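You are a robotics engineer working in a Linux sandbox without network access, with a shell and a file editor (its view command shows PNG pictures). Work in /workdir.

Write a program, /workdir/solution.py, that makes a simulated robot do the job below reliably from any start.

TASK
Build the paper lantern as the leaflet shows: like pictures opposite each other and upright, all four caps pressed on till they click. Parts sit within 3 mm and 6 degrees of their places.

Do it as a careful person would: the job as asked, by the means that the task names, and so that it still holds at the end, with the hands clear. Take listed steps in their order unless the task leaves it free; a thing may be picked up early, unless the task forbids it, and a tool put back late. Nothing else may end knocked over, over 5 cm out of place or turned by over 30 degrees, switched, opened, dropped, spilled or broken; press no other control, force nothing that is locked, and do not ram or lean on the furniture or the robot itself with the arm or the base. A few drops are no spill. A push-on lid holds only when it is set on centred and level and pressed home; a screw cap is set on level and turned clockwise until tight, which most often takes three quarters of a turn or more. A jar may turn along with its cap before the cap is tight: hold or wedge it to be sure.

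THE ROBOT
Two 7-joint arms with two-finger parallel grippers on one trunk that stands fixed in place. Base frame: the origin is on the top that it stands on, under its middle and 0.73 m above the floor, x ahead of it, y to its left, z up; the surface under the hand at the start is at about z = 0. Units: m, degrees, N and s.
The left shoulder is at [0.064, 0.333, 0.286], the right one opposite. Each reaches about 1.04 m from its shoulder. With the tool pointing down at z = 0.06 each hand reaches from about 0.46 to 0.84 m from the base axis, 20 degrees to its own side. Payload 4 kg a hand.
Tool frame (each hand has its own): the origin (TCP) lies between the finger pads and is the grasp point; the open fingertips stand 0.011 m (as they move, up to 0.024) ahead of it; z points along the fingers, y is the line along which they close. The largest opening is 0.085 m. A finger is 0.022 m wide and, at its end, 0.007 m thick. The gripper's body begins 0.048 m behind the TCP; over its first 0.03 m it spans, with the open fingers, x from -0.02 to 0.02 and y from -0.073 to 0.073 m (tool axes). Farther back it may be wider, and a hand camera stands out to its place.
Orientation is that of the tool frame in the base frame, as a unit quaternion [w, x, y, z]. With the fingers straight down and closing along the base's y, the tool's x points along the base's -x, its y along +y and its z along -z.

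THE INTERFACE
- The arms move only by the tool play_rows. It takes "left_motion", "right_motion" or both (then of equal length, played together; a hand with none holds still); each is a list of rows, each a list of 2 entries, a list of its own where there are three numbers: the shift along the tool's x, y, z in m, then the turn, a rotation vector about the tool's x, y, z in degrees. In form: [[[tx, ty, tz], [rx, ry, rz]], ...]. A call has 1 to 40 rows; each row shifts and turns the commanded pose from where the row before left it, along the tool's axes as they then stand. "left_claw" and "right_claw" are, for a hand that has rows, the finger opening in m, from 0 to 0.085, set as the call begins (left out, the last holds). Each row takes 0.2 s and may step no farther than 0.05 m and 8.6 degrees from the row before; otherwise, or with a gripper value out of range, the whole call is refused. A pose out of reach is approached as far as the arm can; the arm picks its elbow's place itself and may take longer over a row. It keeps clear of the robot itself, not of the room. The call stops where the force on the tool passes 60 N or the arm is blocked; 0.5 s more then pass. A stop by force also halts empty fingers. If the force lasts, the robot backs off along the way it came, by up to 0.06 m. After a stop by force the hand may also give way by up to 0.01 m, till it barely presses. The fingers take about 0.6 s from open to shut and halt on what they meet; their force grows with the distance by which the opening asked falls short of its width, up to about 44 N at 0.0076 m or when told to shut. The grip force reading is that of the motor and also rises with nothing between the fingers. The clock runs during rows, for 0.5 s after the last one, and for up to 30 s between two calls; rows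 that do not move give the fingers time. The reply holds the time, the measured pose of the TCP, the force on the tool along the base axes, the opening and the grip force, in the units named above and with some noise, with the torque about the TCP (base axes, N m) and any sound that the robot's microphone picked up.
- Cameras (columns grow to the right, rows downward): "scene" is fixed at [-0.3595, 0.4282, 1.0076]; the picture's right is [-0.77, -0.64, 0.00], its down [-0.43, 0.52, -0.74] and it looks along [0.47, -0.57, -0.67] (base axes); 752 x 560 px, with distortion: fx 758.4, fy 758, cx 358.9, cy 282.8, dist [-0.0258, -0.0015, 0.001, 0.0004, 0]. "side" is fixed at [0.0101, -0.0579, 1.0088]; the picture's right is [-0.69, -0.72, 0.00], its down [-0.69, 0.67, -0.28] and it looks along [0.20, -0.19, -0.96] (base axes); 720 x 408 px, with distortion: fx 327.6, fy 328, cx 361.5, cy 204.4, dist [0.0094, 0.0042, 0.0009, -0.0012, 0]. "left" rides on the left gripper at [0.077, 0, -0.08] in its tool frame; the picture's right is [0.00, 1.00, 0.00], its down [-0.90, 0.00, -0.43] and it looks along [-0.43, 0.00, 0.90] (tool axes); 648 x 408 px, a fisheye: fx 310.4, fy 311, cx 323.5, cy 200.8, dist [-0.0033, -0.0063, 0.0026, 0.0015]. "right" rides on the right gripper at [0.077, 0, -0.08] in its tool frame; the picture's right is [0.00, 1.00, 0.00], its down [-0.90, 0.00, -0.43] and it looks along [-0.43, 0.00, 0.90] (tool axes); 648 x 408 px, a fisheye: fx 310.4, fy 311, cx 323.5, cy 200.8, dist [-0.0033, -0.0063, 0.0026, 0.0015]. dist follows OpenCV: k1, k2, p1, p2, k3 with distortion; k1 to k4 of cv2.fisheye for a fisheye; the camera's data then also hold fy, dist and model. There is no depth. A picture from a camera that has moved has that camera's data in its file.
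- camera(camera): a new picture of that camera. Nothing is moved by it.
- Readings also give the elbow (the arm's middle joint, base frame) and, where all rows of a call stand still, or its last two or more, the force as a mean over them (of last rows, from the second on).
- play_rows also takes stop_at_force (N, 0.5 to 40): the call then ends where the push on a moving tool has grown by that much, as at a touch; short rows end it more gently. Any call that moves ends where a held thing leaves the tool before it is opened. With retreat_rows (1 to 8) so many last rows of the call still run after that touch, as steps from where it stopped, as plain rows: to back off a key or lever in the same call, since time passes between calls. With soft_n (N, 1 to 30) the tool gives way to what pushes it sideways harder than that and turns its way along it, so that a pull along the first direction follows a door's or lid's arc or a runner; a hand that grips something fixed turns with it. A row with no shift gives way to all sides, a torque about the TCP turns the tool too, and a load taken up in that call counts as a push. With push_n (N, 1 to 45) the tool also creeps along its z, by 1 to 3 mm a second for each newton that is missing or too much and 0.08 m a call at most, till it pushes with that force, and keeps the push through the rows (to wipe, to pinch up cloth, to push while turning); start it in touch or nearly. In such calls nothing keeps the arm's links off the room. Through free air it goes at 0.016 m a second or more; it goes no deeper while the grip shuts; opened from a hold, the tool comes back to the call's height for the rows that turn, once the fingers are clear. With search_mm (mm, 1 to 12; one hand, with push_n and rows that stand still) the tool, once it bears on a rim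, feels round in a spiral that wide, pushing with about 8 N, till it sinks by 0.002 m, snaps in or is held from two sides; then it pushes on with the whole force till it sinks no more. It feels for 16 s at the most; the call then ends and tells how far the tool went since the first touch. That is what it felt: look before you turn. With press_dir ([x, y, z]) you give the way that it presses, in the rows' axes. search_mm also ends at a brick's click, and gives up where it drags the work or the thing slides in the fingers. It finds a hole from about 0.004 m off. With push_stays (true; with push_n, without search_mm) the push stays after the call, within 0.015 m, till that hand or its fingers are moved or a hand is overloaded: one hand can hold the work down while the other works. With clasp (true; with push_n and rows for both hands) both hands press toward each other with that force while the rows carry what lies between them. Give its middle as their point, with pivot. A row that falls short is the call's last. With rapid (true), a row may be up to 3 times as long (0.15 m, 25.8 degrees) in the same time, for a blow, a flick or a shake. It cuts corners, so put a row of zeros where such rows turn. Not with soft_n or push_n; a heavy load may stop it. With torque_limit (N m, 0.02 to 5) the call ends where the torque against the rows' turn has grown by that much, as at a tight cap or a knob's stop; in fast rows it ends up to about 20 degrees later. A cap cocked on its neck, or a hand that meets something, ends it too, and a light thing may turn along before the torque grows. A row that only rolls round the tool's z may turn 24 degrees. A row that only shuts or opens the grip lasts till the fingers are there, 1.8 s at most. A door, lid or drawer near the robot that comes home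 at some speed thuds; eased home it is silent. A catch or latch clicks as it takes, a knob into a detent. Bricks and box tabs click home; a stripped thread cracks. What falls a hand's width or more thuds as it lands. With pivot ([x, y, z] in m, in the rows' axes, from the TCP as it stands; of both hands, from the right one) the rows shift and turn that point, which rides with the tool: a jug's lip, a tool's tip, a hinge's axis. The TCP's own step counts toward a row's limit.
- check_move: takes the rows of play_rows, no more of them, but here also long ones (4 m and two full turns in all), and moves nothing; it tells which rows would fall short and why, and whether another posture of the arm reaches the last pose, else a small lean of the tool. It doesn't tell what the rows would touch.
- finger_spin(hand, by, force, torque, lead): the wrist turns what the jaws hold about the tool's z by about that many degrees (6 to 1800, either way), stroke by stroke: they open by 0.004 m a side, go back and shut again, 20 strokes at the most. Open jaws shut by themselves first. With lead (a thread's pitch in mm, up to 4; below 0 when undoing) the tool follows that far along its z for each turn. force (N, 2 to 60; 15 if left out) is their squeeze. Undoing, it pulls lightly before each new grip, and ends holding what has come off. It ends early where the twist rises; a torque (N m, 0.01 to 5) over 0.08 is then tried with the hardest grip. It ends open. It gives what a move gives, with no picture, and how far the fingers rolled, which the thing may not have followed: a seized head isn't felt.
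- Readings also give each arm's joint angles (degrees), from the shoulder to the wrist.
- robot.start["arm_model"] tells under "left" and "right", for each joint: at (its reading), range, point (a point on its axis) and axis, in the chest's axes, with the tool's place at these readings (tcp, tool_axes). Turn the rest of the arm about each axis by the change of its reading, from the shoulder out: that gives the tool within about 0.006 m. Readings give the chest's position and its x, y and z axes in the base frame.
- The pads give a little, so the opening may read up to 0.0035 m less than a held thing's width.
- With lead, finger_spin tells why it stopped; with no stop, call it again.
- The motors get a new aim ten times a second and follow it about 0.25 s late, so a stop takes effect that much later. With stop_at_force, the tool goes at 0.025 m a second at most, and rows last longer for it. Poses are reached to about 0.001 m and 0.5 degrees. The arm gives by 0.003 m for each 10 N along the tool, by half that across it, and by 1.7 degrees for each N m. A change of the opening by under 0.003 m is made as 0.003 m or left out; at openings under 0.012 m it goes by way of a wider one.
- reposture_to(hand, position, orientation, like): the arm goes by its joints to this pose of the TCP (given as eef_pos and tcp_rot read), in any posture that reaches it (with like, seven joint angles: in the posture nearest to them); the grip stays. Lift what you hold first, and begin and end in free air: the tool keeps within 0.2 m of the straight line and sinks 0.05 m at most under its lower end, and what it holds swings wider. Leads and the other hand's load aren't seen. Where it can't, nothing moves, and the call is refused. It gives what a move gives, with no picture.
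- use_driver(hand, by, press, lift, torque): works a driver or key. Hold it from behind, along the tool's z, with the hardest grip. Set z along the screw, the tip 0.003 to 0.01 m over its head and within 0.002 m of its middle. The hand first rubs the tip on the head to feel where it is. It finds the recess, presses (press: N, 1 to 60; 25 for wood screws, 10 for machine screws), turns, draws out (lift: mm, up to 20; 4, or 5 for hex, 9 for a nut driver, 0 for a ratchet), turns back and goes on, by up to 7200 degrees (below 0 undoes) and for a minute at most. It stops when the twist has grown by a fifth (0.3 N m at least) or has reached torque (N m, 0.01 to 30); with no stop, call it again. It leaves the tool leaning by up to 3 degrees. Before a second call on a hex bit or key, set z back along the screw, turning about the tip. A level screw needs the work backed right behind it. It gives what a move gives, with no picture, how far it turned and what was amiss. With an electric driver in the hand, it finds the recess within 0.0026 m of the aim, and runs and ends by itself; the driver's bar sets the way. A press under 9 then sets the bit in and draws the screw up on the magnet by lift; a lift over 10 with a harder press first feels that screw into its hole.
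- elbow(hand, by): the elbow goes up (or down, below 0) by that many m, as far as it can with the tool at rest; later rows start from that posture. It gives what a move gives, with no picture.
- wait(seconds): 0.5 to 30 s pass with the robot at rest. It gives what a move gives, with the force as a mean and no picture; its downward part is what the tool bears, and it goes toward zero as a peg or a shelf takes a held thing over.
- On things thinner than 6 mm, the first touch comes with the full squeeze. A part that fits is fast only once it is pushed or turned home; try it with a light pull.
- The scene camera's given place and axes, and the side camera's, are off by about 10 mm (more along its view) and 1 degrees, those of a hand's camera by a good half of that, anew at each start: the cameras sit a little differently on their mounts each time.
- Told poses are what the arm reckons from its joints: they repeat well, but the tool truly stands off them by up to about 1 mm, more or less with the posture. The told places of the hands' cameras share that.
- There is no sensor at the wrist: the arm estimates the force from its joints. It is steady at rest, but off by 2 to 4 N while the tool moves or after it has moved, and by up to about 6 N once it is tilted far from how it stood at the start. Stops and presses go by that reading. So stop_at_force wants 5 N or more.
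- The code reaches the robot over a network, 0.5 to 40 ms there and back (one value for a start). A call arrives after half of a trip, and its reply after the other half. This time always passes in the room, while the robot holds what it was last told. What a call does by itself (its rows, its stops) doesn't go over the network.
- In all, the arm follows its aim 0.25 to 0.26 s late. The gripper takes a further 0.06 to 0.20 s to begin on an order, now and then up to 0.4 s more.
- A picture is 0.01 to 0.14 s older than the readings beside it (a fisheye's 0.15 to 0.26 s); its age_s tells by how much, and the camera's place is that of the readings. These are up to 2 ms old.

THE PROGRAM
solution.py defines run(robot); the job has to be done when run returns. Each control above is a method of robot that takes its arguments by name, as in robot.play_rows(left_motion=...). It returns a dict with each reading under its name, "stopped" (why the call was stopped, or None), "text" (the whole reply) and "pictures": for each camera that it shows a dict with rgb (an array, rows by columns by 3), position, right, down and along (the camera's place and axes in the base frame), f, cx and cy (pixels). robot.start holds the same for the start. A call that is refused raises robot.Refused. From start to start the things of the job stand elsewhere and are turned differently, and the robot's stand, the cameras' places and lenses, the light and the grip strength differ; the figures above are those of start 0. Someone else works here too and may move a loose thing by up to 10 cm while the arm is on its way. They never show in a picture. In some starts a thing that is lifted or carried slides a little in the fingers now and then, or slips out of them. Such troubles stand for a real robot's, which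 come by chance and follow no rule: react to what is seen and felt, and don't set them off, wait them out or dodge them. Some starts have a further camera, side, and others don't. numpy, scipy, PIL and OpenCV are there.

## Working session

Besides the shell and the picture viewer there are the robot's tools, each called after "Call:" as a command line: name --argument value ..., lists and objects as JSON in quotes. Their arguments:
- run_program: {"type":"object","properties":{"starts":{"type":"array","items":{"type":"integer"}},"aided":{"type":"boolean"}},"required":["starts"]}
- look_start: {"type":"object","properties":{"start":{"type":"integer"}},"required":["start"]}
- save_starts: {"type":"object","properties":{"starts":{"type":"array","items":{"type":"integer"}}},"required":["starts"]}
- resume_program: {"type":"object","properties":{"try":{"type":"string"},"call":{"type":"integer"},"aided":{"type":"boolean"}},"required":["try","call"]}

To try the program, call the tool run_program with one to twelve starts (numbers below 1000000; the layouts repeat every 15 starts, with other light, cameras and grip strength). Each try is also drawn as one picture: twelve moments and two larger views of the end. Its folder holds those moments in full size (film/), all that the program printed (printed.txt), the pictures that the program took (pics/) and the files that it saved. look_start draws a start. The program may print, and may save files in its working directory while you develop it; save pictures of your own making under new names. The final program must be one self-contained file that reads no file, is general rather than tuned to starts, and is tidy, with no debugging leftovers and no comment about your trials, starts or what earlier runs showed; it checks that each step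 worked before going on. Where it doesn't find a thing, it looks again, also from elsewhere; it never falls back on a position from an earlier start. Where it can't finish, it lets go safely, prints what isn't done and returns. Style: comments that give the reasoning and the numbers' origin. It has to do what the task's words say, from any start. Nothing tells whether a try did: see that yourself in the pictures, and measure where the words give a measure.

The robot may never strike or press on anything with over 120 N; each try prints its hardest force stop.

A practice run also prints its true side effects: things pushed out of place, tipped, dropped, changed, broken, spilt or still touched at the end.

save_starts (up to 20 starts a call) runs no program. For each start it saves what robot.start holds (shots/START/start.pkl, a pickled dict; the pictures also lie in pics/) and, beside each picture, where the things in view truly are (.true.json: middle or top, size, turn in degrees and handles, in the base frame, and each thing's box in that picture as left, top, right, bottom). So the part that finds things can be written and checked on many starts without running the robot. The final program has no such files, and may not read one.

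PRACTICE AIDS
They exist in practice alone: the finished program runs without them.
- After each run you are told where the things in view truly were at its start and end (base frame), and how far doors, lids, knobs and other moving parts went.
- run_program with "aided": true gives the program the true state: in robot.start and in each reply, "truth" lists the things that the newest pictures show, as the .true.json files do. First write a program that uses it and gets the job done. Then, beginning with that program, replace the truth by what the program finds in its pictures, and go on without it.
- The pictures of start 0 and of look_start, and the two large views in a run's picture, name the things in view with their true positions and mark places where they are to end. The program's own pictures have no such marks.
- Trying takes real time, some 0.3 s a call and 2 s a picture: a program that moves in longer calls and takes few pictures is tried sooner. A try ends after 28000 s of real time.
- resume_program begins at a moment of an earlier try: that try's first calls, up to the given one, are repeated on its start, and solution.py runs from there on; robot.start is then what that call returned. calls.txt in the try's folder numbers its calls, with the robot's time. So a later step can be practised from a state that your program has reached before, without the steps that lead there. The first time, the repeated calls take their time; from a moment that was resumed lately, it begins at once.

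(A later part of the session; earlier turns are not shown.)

```bash
cd /workdir; wc -l src/*.py dev/*.py; cat src/00*.py src/10_things.py
```

```text
   280 src/10_things.py
   222 src/20_arms.py
   445 src/30_vision.py
   146 src/40_plans.py
   249 src/50_hands.py
   365 src/60_cell.py
   321 src/70_job.py
    47 dev/cam0.py
   112 dev/common.py
    20 dev/drop.py
    10 dev/ed.py
    64 dev/exp_full_aided.py
    15 dev/feas.py
    26 dev/judge.py
    19 dev/layouts.py
   107 dev/lib0.py
    10 dev/mont.py
    17 dev/slides.py
    75 dev/trace.py
  2550 total
"""Builds the paper lantern: candle, four posts, toadstool panels, fir panels, crown, four caps.

The program keeps a model of the table: every thing is a few convex solids with a colour and a
pose. The hand cameras fill that model in, and correct it just before each grip and each fit.
Grips and paths are chosen by trying candidates against the model, every fit is made with a
guarded move, and every part is looked at again before the next one is fetched.

Units are m, degrees and N. A pose is a 4 x 4 matrix in the robot's base frame.
"""
import heapq
import itertools

import cv2
import numpy as np
from scipy.optimize import linear_sum_assignment
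from scipy.spatial import ConvexHull
from scipy.spatial.transform import Rotation


class Trouble(Exception):
    """A step did not work; the text says what was seen or felt."""


class OutOfReach(Trouble):
    """A move was not begun, as no path was found or the arm could not follow it."""


class Stuck(Exception):
    """The job cannot be finished; the text says why."""


# ------------------------------------------------------------------------------------------ poses

def shift(x=0.0, y=0.0, z=0.0):
    pose = np.eye(4)
    pose[:3, 3] = x, y, z
    return pose


def turn(axis, degrees):
    """Rotation about 'x', 'y' or 'z'; an array of angles gives a stack of poses."""
    angle = np.radians(degrees)
    pose = np.tile(np.eye(4), np.shape(angle) + (1, 1))
    i, j = {'x': (1, 2), 'y': (2, 0), 'z': (0, 1)}[axis]
    pose[..., i, i] = pose[..., j, j] = np.cos(angle)
    pose[..., j, i] = np.sin(angle)
    pose[..., i, j] = -np.sin(angle)
    return pose


def nudge(step):
    """Pose from a shift and a rotation vector in radians."""
    pose = shift(*step[:3])
    pose[:3, :3] = Rotation.from_rotvec(step[3:6]).as_matrix()
    return pose


def step_between(start, end):
    """Shift and rotation vector (radians), in the axes of start, that lead to end."""
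    pose = inverse(start) @ end
    return np.r_[pose[:3, 3], Rotation.from_matrix(pose[:3, :3]).as_rotvec()]


def on_table(x, y, yaw=0.0, z=0.0):
    return shift(x, y, z) @ turn('z', yaw)


def inverse(pose):
    return np.linalg.inv(pose)


def carry(pose, points):
    """Points of a frame, expressed in that frame's parent."""
    return np.asarray(points) @ np.swapaxes(pose[..., :3, :3], -1, -2) + pose[..., None, :3, 3]


def place_of(pose):
    return pose[..., :3, 3]


def yaw_of(pose):
    return np.degrees(np.arctan2(pose[..., 1, 0], pose[..., 0, 0]))


def lean_of(tool):
    """Degrees between the fingers and straight down."""
    return np.degrees(np.arccos(np.clip(-tool[..., 2, 2], -1, 1)))


def apart(first, second):
    """Distance and angle between two poses."""
    step = step_between(first, second)
    return length(step[:3]), np.degrees(length(step[3:]))


def near(first, second, distance, angle):
    return np.less(apart(first, second), (distance, angle)).all()


def wrap(degrees, period=360.0):
    return (degrees + period / 2) % period - period / 2


def length(vectors):
    return np.linalg.norm(vectors, axis=-1)


def unit(vectors):
    return vectors / (length(vectors)[..., None] + 1e-12)


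def flattened(turned):
    """A rotation matrix, turned the least so that one of its axes stands upright."""
    axis = turned[:, np.abs(turned[2]).argmax()]
    axis = axis * np.sign(axis[2])
    return Rotation.from_rotvec(unit(np.cross(axis, (0, 0, 1))) * np.arccos(min(1, axis[2]))).as_matrix() @ turned


DOWN = np.diag([-1.0, 1.0, -1.0, 1.0])      # fingers down, closing along y
QUARTERS = (0, 90, 180, 270)


# ----------------------------------------------------------------------------------------- things

class Solid:
    """A convex piece of a thing: corners and faces for the cameras, a bounding box for paths."""

    def __init__(self, points, colour, frame=np.eye(4), round_=False, mark=False):
        low, high = points.min(0), points.max(0)
        self.frame, self.half = frame @ shift(*(low + high) / 2), (high - low) / 2
        self.points = carry(frame, points)
        self.faces = np.unique(ConvexHull(self.points).equations.round(7), axis=0)
        self.colour, self.round = colour, round_
        self.mark = mark        # a mark is the mouth of a hole: seen, but in nobody's way

    def holds(self, points):
        return (points @ self.faces[:, :3].T + self.faces[:, 3] < 0).all(-1)


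def block(size, at, colour, frame=np.eye(4), mark=False):
    """A box that stands on the point at."""
    corners = np.array(list(itertools.product((-0.5, 0.5), (-0.5, 0.5), (0, 1)))) * size
    return Solid(corners, colour, frame @ shift(*at), mark=mark)


def lathe(profile, at, colour, mark=False):
    """A round solid from (radius, height) pairs."""
    angles = np.radians(np.arange(0, 360, 15))
    rings = [np.c_[r * np.cos(angles), r * np.sin(angles), np.full(len(angles), z)] for r, z in profile]
    return Solid(np.vstack(rings), colour, shift(*at), round_=True, mark=mark)


# The kit's sizes were measured in close pictures and by touch. A thing's origin is the middle of
# its foot, z is up as it stands in the lantern.
CORNER = 0.058          # sockets, posts, panels and crown holes lie this far from the middle
BASE_TOP = 0.026
TENON = 0.014           # a post's square foot, which sinks into the socket
SHOULDER = 0.145        # of a post, over its foot; the pin stands on it
PIN = 0.024
PANEL_HEIGHT = 0.130
CROWN_THICK = 0.012
CAP_HEIGHT = 0.022
RECESS = 0.010          # the candle sinks this far into the base
CROWN_SEAT = BASE_TOP - TENON + SHOULDER
CORNERS = [(x * CORNER, y * CORNER) for x, y in ((-1, -1), (1, -1), (1, 1), (-1, 1))]
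FILM = 0.0002           # thickness given to a mark

SHAPES = {
    'base': [block((0.156, 0.156, BASE_TOP), (0, 0, 0), 'brown')]
    + [block((0.0124, 0.0124, FILM), (x, y, BASE_TOP), 'hole', mark=True) for x, y in CORNERS],
    'candle': [lathe([(0.020, 0), (0.020, 0.050)], (0, 0, 0), 'white'),
               lathe([(0.003, 0), (0.005, 0.008), (0.001, 0.022)], (0, 0, 0.050), 'flame')],
    'post': [block((0.020, 0.020, SHOULDER - TENON), (0, 0, TENON), 'wood'),
             block((0.012, 0.012, TENON), (0, 0, 0), 'wood'),
             lathe([(0.004, 0), (0.004, 0.019), (0.002, PIN)], (0, 0, SHOULDER), 'wood')],
    'panel': [block((0.104, 0.0054, PANEL_HEIGHT), (0, 0, 0), 'wood')],
    'crown': [block((0.152, 0.030, CROWN_THICK), (0, 0.061, 0), 'brown', turn('z', a)) for a in QUARTERS]
    + [lathe([(0.00475, 0), (0.00475, FILM)], (x, y, CROWN_THICK), 'hole', mark=True) for x, y in CORNERS],
    'cap': [lathe([(0.011, 0), (0.011, 0.013), (0.0095, 0.0175), (0.006, 0.0207), (0.001, CAP_HEIGHT)],
                  (0, 0, 0), 'brown')],
    'post rack': [block((0.200, 0.052, 0.024), (0, 0, 0), 'orange')],
    'panel rack': [block((0.132, 0.180, 0.028), (0, 0, 0), 'orange')],
    'paper box': [block((0.215, 0.155, 0.025), (0, 0, 0), 'white')],
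    'leaflet': [block((0.420, 0.004, 0.300), (0, 0, 0), 'white', shift(0, -0.0945, 0.004) @ turn('x', -30)),
                block((0.420, 0.193, 0.004), (0, 0, 0), 'white')]
    + [block((0.004, 0.100, 0.170), (x, 0.040, 0), 'white') for x in (-0.13, 0.13)],
}

# For each host and kind of part: where the parts stand in it, and how far they slide down into it.
# A post's grooves face its own +x and +y, and so its two neighbours in the lantern.
SEATS = {
    'post rack': {'post': ([shift(x, 0, 0.010) for x in (-0.075, -0.025, 0.025, 0.075)], TENON)},
    'panel rack': {'panel': ([shift(0, y, 0.006) for y in (-0.0675, -0.0225, 0.0225, 0.0675)], 0.022)},
    'base': {
        'candle': ([shift(z=BASE_TOP - RECESS)], RECESS),
        'post': ([turn('z', a) @ shift(-CORNER, -CORNER, BASE_TOP - TENON) for a in QUARTERS], TENON),
        'panel': ([turn('z', a) @ shift(0, -CORNER, BASE_TOP) for a in QUARTERS], CROWN_SEAT - BASE_TOP),
        'crown': ([shift(z=CROWN_SEAT)], PIN),
        'cap': ([shift(x, y, CROWN_SEAT + CROWN_THICK) for x, y in CORNERS], PIN - CROWN_THICK),
    },
}
PERIODS = {'leaflet': 360, 'panel rack': 180, 'post rack': 180, 'base': 90, 'crown': 90, 'paper box': 180}


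class Seat:
    """A place for a part: in the lantern, in a rack or, with no host, on the table."""

    def __init__(self, host, local, entry):
        self.host, self.local = host, local
        self.entry = entry      # how far the part slides down into it

    @property
    def pose(self):
        return self.local if self.host is None else self.host.pose @ self.local


class Thing:
    def __init__(self, kind, pose, seat=None, solids=None):
        self.kind, self.pose, self.seat, self.solids = kind, pose, seat, solids or SHAPES[kind]
        self.radius = max(length(solid.points).max() for solid in self.solids)
        self.picture = None     # of a panel: 'toadstool' or 'fir'
        self.built_in = False   # seen to sit right in the lantern
        self.seats = {part: [Seat(self, place, entry) for place in places]
                      for part, (places, entry) in SEATS.get(kind, {}).items()}

    @property
    def host(self):
        return self.seat and self.seat.host

    @property
    def place(self):
        return place_of(self.pose)

    @property
    def middle(self):
        points = carry(self.pose, np.vstack([solid.points for solid in self.solids]))
        return (points.min(0) + points.max(0)) / 2

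    def laid_flat(self, pose):
        """The pose nearest to this one in which it rests on the table."""
        corners = np.vstack([solid.points for solid in self.solids])
        middle, flat = (corners.min(0) + corners.max(0)) / 2, np.eye(4)
        flat[:3, :3] = flattened(pose[:3, :3])
        flat = shift(*carry(pose, [middle])[0]) @ flat @ shift(*-middle)
        return shift(z=-carry(flat, corners)[:, 2].min()) @ flat

    @property
    def pale(self):
        return self.solids[0].colour in ('wood', 'white')

    @property
    def shades(self):
        """The colours that its pixels may have."""
        own = {solid.colour for solid in self.solids} | {'hole'}
        return tuple(sorted(own | {'white', 'toadstool', 'fir'} if self.kind == 'panel' else own))

    def core(self, count=80):
        """Points spread through its body, in its own frame."""
        corners = np.vstack([solid.points for solid in self.solids])
        points = np.random.default_rng(0).uniform(corners.min(0), corners.max(0), (4 * count, 3))
        return points[np.any([solid.holds(points) for solid in self.solids], 0)][:count]

    def skin(self, spacing=0.016):
        """Points on the edges of its solids' boxes, in its own frame, to test a path with."""
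        points = []
        for solid in self.solids:
            if not solid.mark:
                axes = [np.linspace(-h, h, int(np.ceil(2 * h / spacing)) + 1) for h in solid.half]
                grid = np.array(list(itertools.product(*axes)))
                points.append(carry(solid.frame, grid[np.isclose(np.abs(grid), solid.half).sum(1) >= 2]))
        return np.vstack(points)


def move_group(group, pose):
    """Moves things together, so that the first comes to a pose."""
    move = pose @ inverse(group[0].pose)
    for thing in group:
        thing.pose = move @ thing.pose

cat: 'src/00*.py': No such file or directory
```

```bash
cd /workdir; cat src/70_job.py
```

```text
# --------------------------------------------------------------------------------------- building

# The leaflet's steps: the kind of part, its picture, and which of the base's seats for that kind it takes.
STEPS = [('candle', None, [0]), ('post', None, [0, 1, 2, 3]), ('panel', 'toadstool', [0, 2]), ('panel', 'fir', [1, 3]),
         ('crown', None, [0]), ('cap', None, [0, 1, 2, 3])]
# How a part may be off between the pads, which leave it free in their own plane only.
IN_HAND = (0.0007, 0.0003, 0.001, 0.5, 1.2, 0.4)
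TURNED = (0.001, 0.0003, 0.0005, 0.5, 4, 0.4)       # its height is known by touch
SLID = (0.004, 0.0003, 0.006, 0.7, 6, 0.5)
# Where a part that catches on the rim is tried next, along the tool's x and y. The camera judges x
# less well, as it looks at the part from that side.
RETRIES = [(0, 0), (0, 0), (0.0015, 0), (-0.0015, 0), (0, 0.0012), (0, -0.0012), (0.003, 0), (-0.003, 0)]
PATIENCE = 30       # mishaps after which the job is given up


class Builder:
    def __init__(self, cell):
        self.cell, self.base = cell, cell.base
        self.clicked = []           # caps that were heard to click
        self.silent = []            # caps, once for each press that gave no click
        self.move = None            # the move under way
        self.aim = None             # the tool pose that it is making for
        self.refused_by = []        # hosts that the part in hand would not go into
        self.misses = 0             # how often in a row a part seemed to be out of its place

    def build(self):
        for _ in range(PATIENCE):
            try:
                self.recover()
                while self.undone():
                    self.advance()
                return self.check_lantern()
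            except Trouble as trouble:
                print('Going on after this:', trouble)
                self.note(trouble)
        raise Stuck('too many things went wrong')

    def undone(self):
        """The steps that are not done, each as a name, its loose parts and its free seats."""
        taken, steps = [thing.seat for thing in self.cell.things], []
        for kind, picture, numbers in STEPS:
            seats = [self.base.seats[kind][number] for number in numbers]
            parts = [part for part in self.cell.all(kind) if part.picture == picture]
            placed = [part for part in parts if part.seat in seats]
            if kind == 'cap' and (unpressed := [cap for cap in placed if not cap.built_in]):
                steps.append(('press the caps', unpressed, []))
            if len(placed) < len(seats):
                steps.append((' '.join(filter(None, ('put in', str(len(seats) - len(placed)), picture, kind))),
                              [part for part in parts if part not in placed],
                              [seat for seat in seats if seat not in taken]))
        return steps

    def advance(self):
        _, parts, seats = self.undone()[0]
        if not parts:
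            raise Stuck('a part is missing')
        if not seats:
            return self.press(parts[0])
        for part in self.cell.family(self.base)[1:]:
            part.built_in |= part.kind != 'cap' and part.seat in self.base.seats[part.kind]
        move = self.move = self.choose(parts, seats)
        if move.hand.held is None:
            self.fetch(move)
        self.deliver(move)
        self.move = None
        self.check_part(move)

    # ------------------------------------------------------------------------------ choosing

    def choose(self, parts, seats):
        """The next move: straight into the lantern if there is one, else to where the part can be gripped anew."""
        cell = self.cell
        held = [hand.held for hand in cell.hands if hand.held is not None]
        parts = held or [part for part in parts if part.host is self.base] or parts
        wanted = self.undone()[0][1]
        direct = parts[0] in wanted and self.base not in self.refused_by
        move = best_move(cell.hands, parts, seats) if direct else None
        move = move or next((move for part in parts for move in self.ways_down(part)
                             if part not in wanted or self.leads_on(move, seats)), None)
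        if move is None and (self.refused_by or any(hand.barred for hand in cell.hands)):
            for failures in (self.refused_by, *(hand.barred for hand in cell.hands)):
                failures.clear()
            raise Trouble(f'every way with the {parts[0].kind} has failed once')
        if move is None and parts[0].host is self.base:
            parts[0].seat = min(seats, key=lambda seat: length(place_of(seat.pose) - parts[0].place))
            raise Trouble(f'the {parts[0].kind} cannot be gripped again and stays as it is')
        if move is None:
            raise Stuck(f'neither arm can bring the {parts[0].kind} to its place')
        return move

    def ways_down(self, part):
        """Moves that set a part down outside the lantern."""
        seats = (seat for seat in self.cell.spare_seats(part) if seat.host is None or seat.host not in self.refused_by)
        return filter(None, (best_move(self.cell.hands, [part], [seat]) for seat in seats))

    def leads_on(self, move, seats):
        """Whether a part could go on to one of the seats from where a move leaves it."""
        cell, things, there = self.cell, self.cell.things, Thing(move.thing.kind, move.goal, move.seat)
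        cell.things = [there if thing is move.thing else thing for thing in things]
        onward = best_move(cell.hands, [there], seats)
        cell.things = things
        return onward is not None

    # ----------------------------------------------------------------------------- one part

    def fetch(self, move):
        cell, hand, thing, handling = self.cell, move.hand, move.thing, HANDLING[move.thing.kind]
        self.aim = thing.pose @ move.grip
        hand.go(self.aim @ shift(z=-handling.standoff), handling.opening)
        views, group = [hand.steady_look()], cell.family(thing.host or thing)
        score = best_fit(views, group, cell.things, [(group[0].pose, STEADY, 5), (group[0].pose, FLAT, 12)])
        if thing.host:
            ways = [(thing.pose, PLAY.get(thing.kind, SNUG), 5)]
            score = min(score, best_fit(views, [thing], cell.things, ways, thing.pose) + 0.15)
        # A poor picture must not outweigh a second look for ever.
        if score < 0.5 / (1 + 0.5 * self.misses) and filling(views, group, cell.things)[1] > SPECK:
            self.misses += 1
            raise Trouble(f'the {thing.kind} is not where it was')
        self.misses, self.aim = 0, thing.pose @ move.grip
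        pick, rise = self.aim, lift_height(thing)
        if not hand.can_follow([pick, shift(z=rise) @ pick]):
            raise OutOfReach(f'the {hand.side} arm cannot take the {thing.kind} that way')
        path = move.path(hand.room([thing]))
        if path is None or not hand.can_follow([pick, *thinned(np.vstack(path)), move.goal @ move.grip]):
            self.aim = move.goal @ move.grip
            raise OutOfReach(f'the {hand.side} arm cannot bring the {thing.kind} to its place that way')
        hand.settle(pick @ shift(z=-handling.standoff + 0.015))
        if hand.feel(pick, 8):
            raise Trouble(f'the fingers met something on their way to the {thing.kind}')
        hand.settle(pick)
        hand.grasp(thing)
        hand.straight(shift(z=rise) @ hand.tool, 0.015)
        self.look_at_held(hand)

    def look_at_held(self, hand, host=None, touched=False):
        """Corrects how the held part sits in the fingers and, in the same picture, where its host stands.

        The camera sees the plane of the pads edge-on, so a slide and a turn look much alike. They
        are told apart only once the part has touched down, and given a free rein only then, or
        when the picture does not fit at all.
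        """
        cell, thing, views = self.cell, hand.held, [hand.steady_look()]
        pads = hand.tool @ shift(z=0.011)
        frame = pads @ turn('y', np.degrees(np.arctan2(pads[2, 0], pads[2, 2])))
        turns = pads @ turn('y', (-5, 5, -12, 12, -25, 25, -45, 45)) @ inverse(pads)
        if touched:
            ways = [(slide @ thing.pose, TURNED, 12) for slide in (np.eye(4), *turns[:4])]
        else:
            ways = [(thing.pose, IN_HAND, 6)]
            ways += [(slide @ thing.pose, SLID, 12) for slide in (*turns[2:], shift(z=-0.005), shift(z=-0.014))]
        best_fit(views, [thing], cell.things, ways[:1] if thing.kind == 'cap' else ways, frame,
                 *((0.05, 0.9) if touched else (0.25, 0.5)))
        hand.grip = inverse(thing.pose) @ hand.tool
        if host is not None:
            ways = [(host.pose, (0.001, 0.001, 0, 0, 0, 0.5), 6), (host.pose, FLAT, 12)]
            if best_fit(views, cell.family(host), cell.things, ways, bonus=0.25) < 0.35 / (1 + self.misses):
                self.misses += 1
                raise Trouble(f'the {host.kind} is not where it was')

    def deliver(self, move):
        hand, thing, handling = move.hand, move.thing, HANDLING[move.thing.kind]
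        self.aim, clicks = move.goal @ hand.grip, self.cell.clicks
        hand.go(shift(z=move.seat.entry + HOVER) @ self.aim)
        self.put_in(move)
        hand.held, thing.pose, thing.seat = None, move.goal, move.seat
        self.refused_by, self.misses = [], 0
        hand.set_fingers(handling.width + 0.014)
        hand.straight(hand.tool @ shift(z=-handling.standoff), 0.02)
        if thing.kind == 'cap' and thing.host is self.base and self.cell.clicks > clicks:
            self.clicked.append(thing)

    def put_in(self, move):
        """Lowers the held part into its seat until it touches. One that stops at the rim is lifted and tried again.

        A cap is let go just above the bead of its pin, and pressed afterwards.
        """
        hand, thing, seat = move.hand, move.thing, move.seat
        end = 0.003 if thing.kind == 'cap' and seat.host is self.base else -0.004
        for attempt, offset in enumerate(RETRIES):
            self.look_at_held(hand, seat.host, attempt > 0)
            aside = shift(*hand.tool[:2, :2] @ offset)
            hand.settle(aside @ shift(z=seat.entry + 0.011) @ move.goal @ hand.grip)
            hand.feel(aside @ shift(z=end) @ move.goal @ hand.grip, HANDLING[thing.kind].push)
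            height = thing.place[2] - move.goal[2, 3]
            if seat.host is None or height < min(0.7 * seat.entry, 0.02):
                return
            if 0 < height - seat.entry < 0.015:         # the rim came early: the part hangs lower than was thought
                thing.pose, height = shift(z=seat.entry - height) @ thing.pose, seat.entry
                hand.grip = inverse(thing.pose) @ hand.tool
            hand.straight(shift(z=max(0.005, seat.entry + HOVER - height)) @ hand.tool, 0.015)
        self.refused_by.append(seat.host)
        raise Trouble(f'the {thing.kind} does not go into the {seat.host.kind}')

    def press(self, cap):
        """Presses a cap home with the shut fingertips: in a grip it would ride up between the pads.

        A cap clicks at 14 to 21 N and sinks by 1.3 mm as it does. The arm gives about 0.6 mm for each newton.
        """
        cell, top = self.cell, cap.place + (0, 0, CAP_HEIGHT)
        hands = sorted(cell.hands, key=lambda hand: length(place_of(hand.tool) - top))
        hand = next((hand for hand in hands if hand.aim_at(top, fingertips(0) + 0.025, 0)), None)
        if hand is None:
            raise Stuck('neither arm can press a cap')
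        tool = hand.tool
        edge = np.clip(-0.05 * tool[2, :2], -0.007, 0.007)      # a leaning hand presses with its lower edge
        tool[:3, 3] = top - tool[:3, :3] @ (*edge, fingertips(0))
        hand.play([STILL] * 3, 0)
        hand.settle(shift(z=0.016) @ tool)
        clicks, sunk = cell.clicks, 0
        hand.feel(shift(z=0.005) @ tool, 8)
        hand.play([STILL] * 3)
        at_rest = hand.reading('contact_force')[2]
        while sunk < 0.04 and hand.tool[2, 3] > tool[2, 3] - 0.006:
            aim = tool.copy()
            aim[2, 3], sunk = hand.tool[2, 3] - 0.003, sunk + 0.003
            hand.play(rows_through([hand.tool, aim]) + [STILL] * 2)
            if cell.clicks > clicks and cap not in self.clicked:
                self.clicked.append(cap)
            if hand.reading('contact_force')[2] - at_rest > (24 if cap in self.clicked else 38):
                break
        bare = hand.tool[2, 3] < tool[2, 3] - 0.006
        hand.straight(shift(z=sunk + 0.03) @ hand.tool, 0.015)
        self.silent += [cap] * (cap not in self.clicked)
        cap.built_in = cap in self.clicked or self.silent.count(cap) > 2
        if not cap.built_in:
            cell.doubted = cap.place
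            if bare:
                cell.lose(cap)
            raise Trouble('the fingers met no cap' if bare else 'a cap did not click')

    # ------------------------------------------------------------------------------- checks

    def check_part(self, move):
        """Looks at a part that was let go, from above and from its outer side."""
        cell, thing, views = self.cell, move.thing, [move.hand.steady_look()]
        cell.doubted = thing.place
        if thing.host is self.base:
            x, y, _ = thing.middle - self.base.place
            outward = np.degrees(np.arctan2(y, x)) if np.hypot(x, y) > 0.02 else 180
            views += filter(None, [move.hand.view_of(thing.middle, 0.15, 45, outward)])
        checked = [thing.host] * (thing.host is not None) + [thing] * (thing not in self.clicked)
        if not all(cell.verify(views, each) for each in checked):
            raise Trouble(f'the {thing.kind} is not where it was put')
        if move.seat.host is self.base and thing.seat is not move.seat:
            raise Trouble(f'the {thing.kind} does not sit right')
        cell.doubted = None

    def check_lantern(self):
        """Looks at the finished lantern from two corners, and gives what is amiss."""
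        cell = self.cell
        views = cell.look_round(self.base.place + (0, 0, 0.1), 0.17, yaw_of(self.base.pose) + np.array([45, 225]), 55)
        amiss = ['a cap was not heard to click' for cap in cell.all('cap') if cap not in self.clicked]
        for part in cell.family(self.base):
            filled, pixels = filling(views, [part], cell.things)
            if pixels > SPECK and filled < 0.4 and part.kind != 'candle':     # the candle stands in the shade
                amiss.append(f'a {part.kind} does not show in its place')
            if part.host is self.base and not stands_in(part, part.seat):
                amiss.append(f'a {part.kind} sits askew')
            if part.kind == 'panel' and picture_on(views, part, cell.things) not in (None, part.picture):
                amiss.append(f'the picture opposite a {part.picture} is not the same')
        return amiss

    # ------------------------------------------------------------------------------ mishaps

    def note(self, trouble):
        """Learns from a move that failed: a pose is not tried again, or its place is looked at."""
        if self.move is not None and isinstance(trouble, OutOfReach):
            self.move.hand.barred.append(self.aim)
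        elif self.move is not None:
            self.cell.doubted = self.move.thing.middle

    def recover(self):
        """Takes the hand out of the work the way that it came in, and brings the model up to date."""
        cell, move, self.move = self.cell, self.move, None
        if move is not None:
            hand, handling = move.hand, HANDLING[move.thing.kind]
            if hand.held is None:
                hand.set_fingers(max(hand.reading('opening'), handling.width + 0.014))
            ways_out = [hand.tool @ shift(z=-0.06)] * (hand.held is None) + [shift(z=0.03) @ hand.tool]
            free = hand.room().allows(np.array(ways_out), hand.tool_balls(), 0)
            if free.any():
                hand.straight(ways_out[free.argmax()], 0.015)
        if cell.doubted is not None or cell.lost:
            cell.review(cell.lost[0][0].place if cell.doubted is None else cell.doubted)
            cell.doubted = None

    def put_away(self):
        """Sets down what is still in a hand: in a spare place, or else wherever it touches first."""
        for hand in self.cell.hands:
            try:
                self.refused_by = []
                if hand.held is not None and (move := next(self.ways_down(hand.held), None)):
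                    self.deliver(move)
            except Trouble as trouble:
                print('While setting a part down:', trouble)
            if hand.held is not None:
                hand.held = None
                hand.feel(shift(z=-hand.tool[2, 3]) @ hand.tool, 8)
                hand.set_fingers(hand.reading('opening') + 0.014)
                hand.straight(hand.tool @ shift(z=-0.06))


def run(robot):
    cell, builder = Cell(robot), None
    try:
        cell.survey()
        cell.inspect('post')
        cell.inspect('panel')
        builder = Builder(cell)
        amiss = builder.build()
        print('Not done: ' + ', '.join(amiss) if amiss else 'The lantern is built.')
    except (Trouble, Stuck) as reason:
        print('Cannot finish:', reason)
        print('Not done:', ', '.join(step[0] for step in builder.undone()) if builder else 'all steps')
    try:
        if builder:
            builder.put_away()
        for hand in cell.hands:
            hand.park()
    except Trouble as trouble:
        print('The hands could not be taken clear:', trouble)
```

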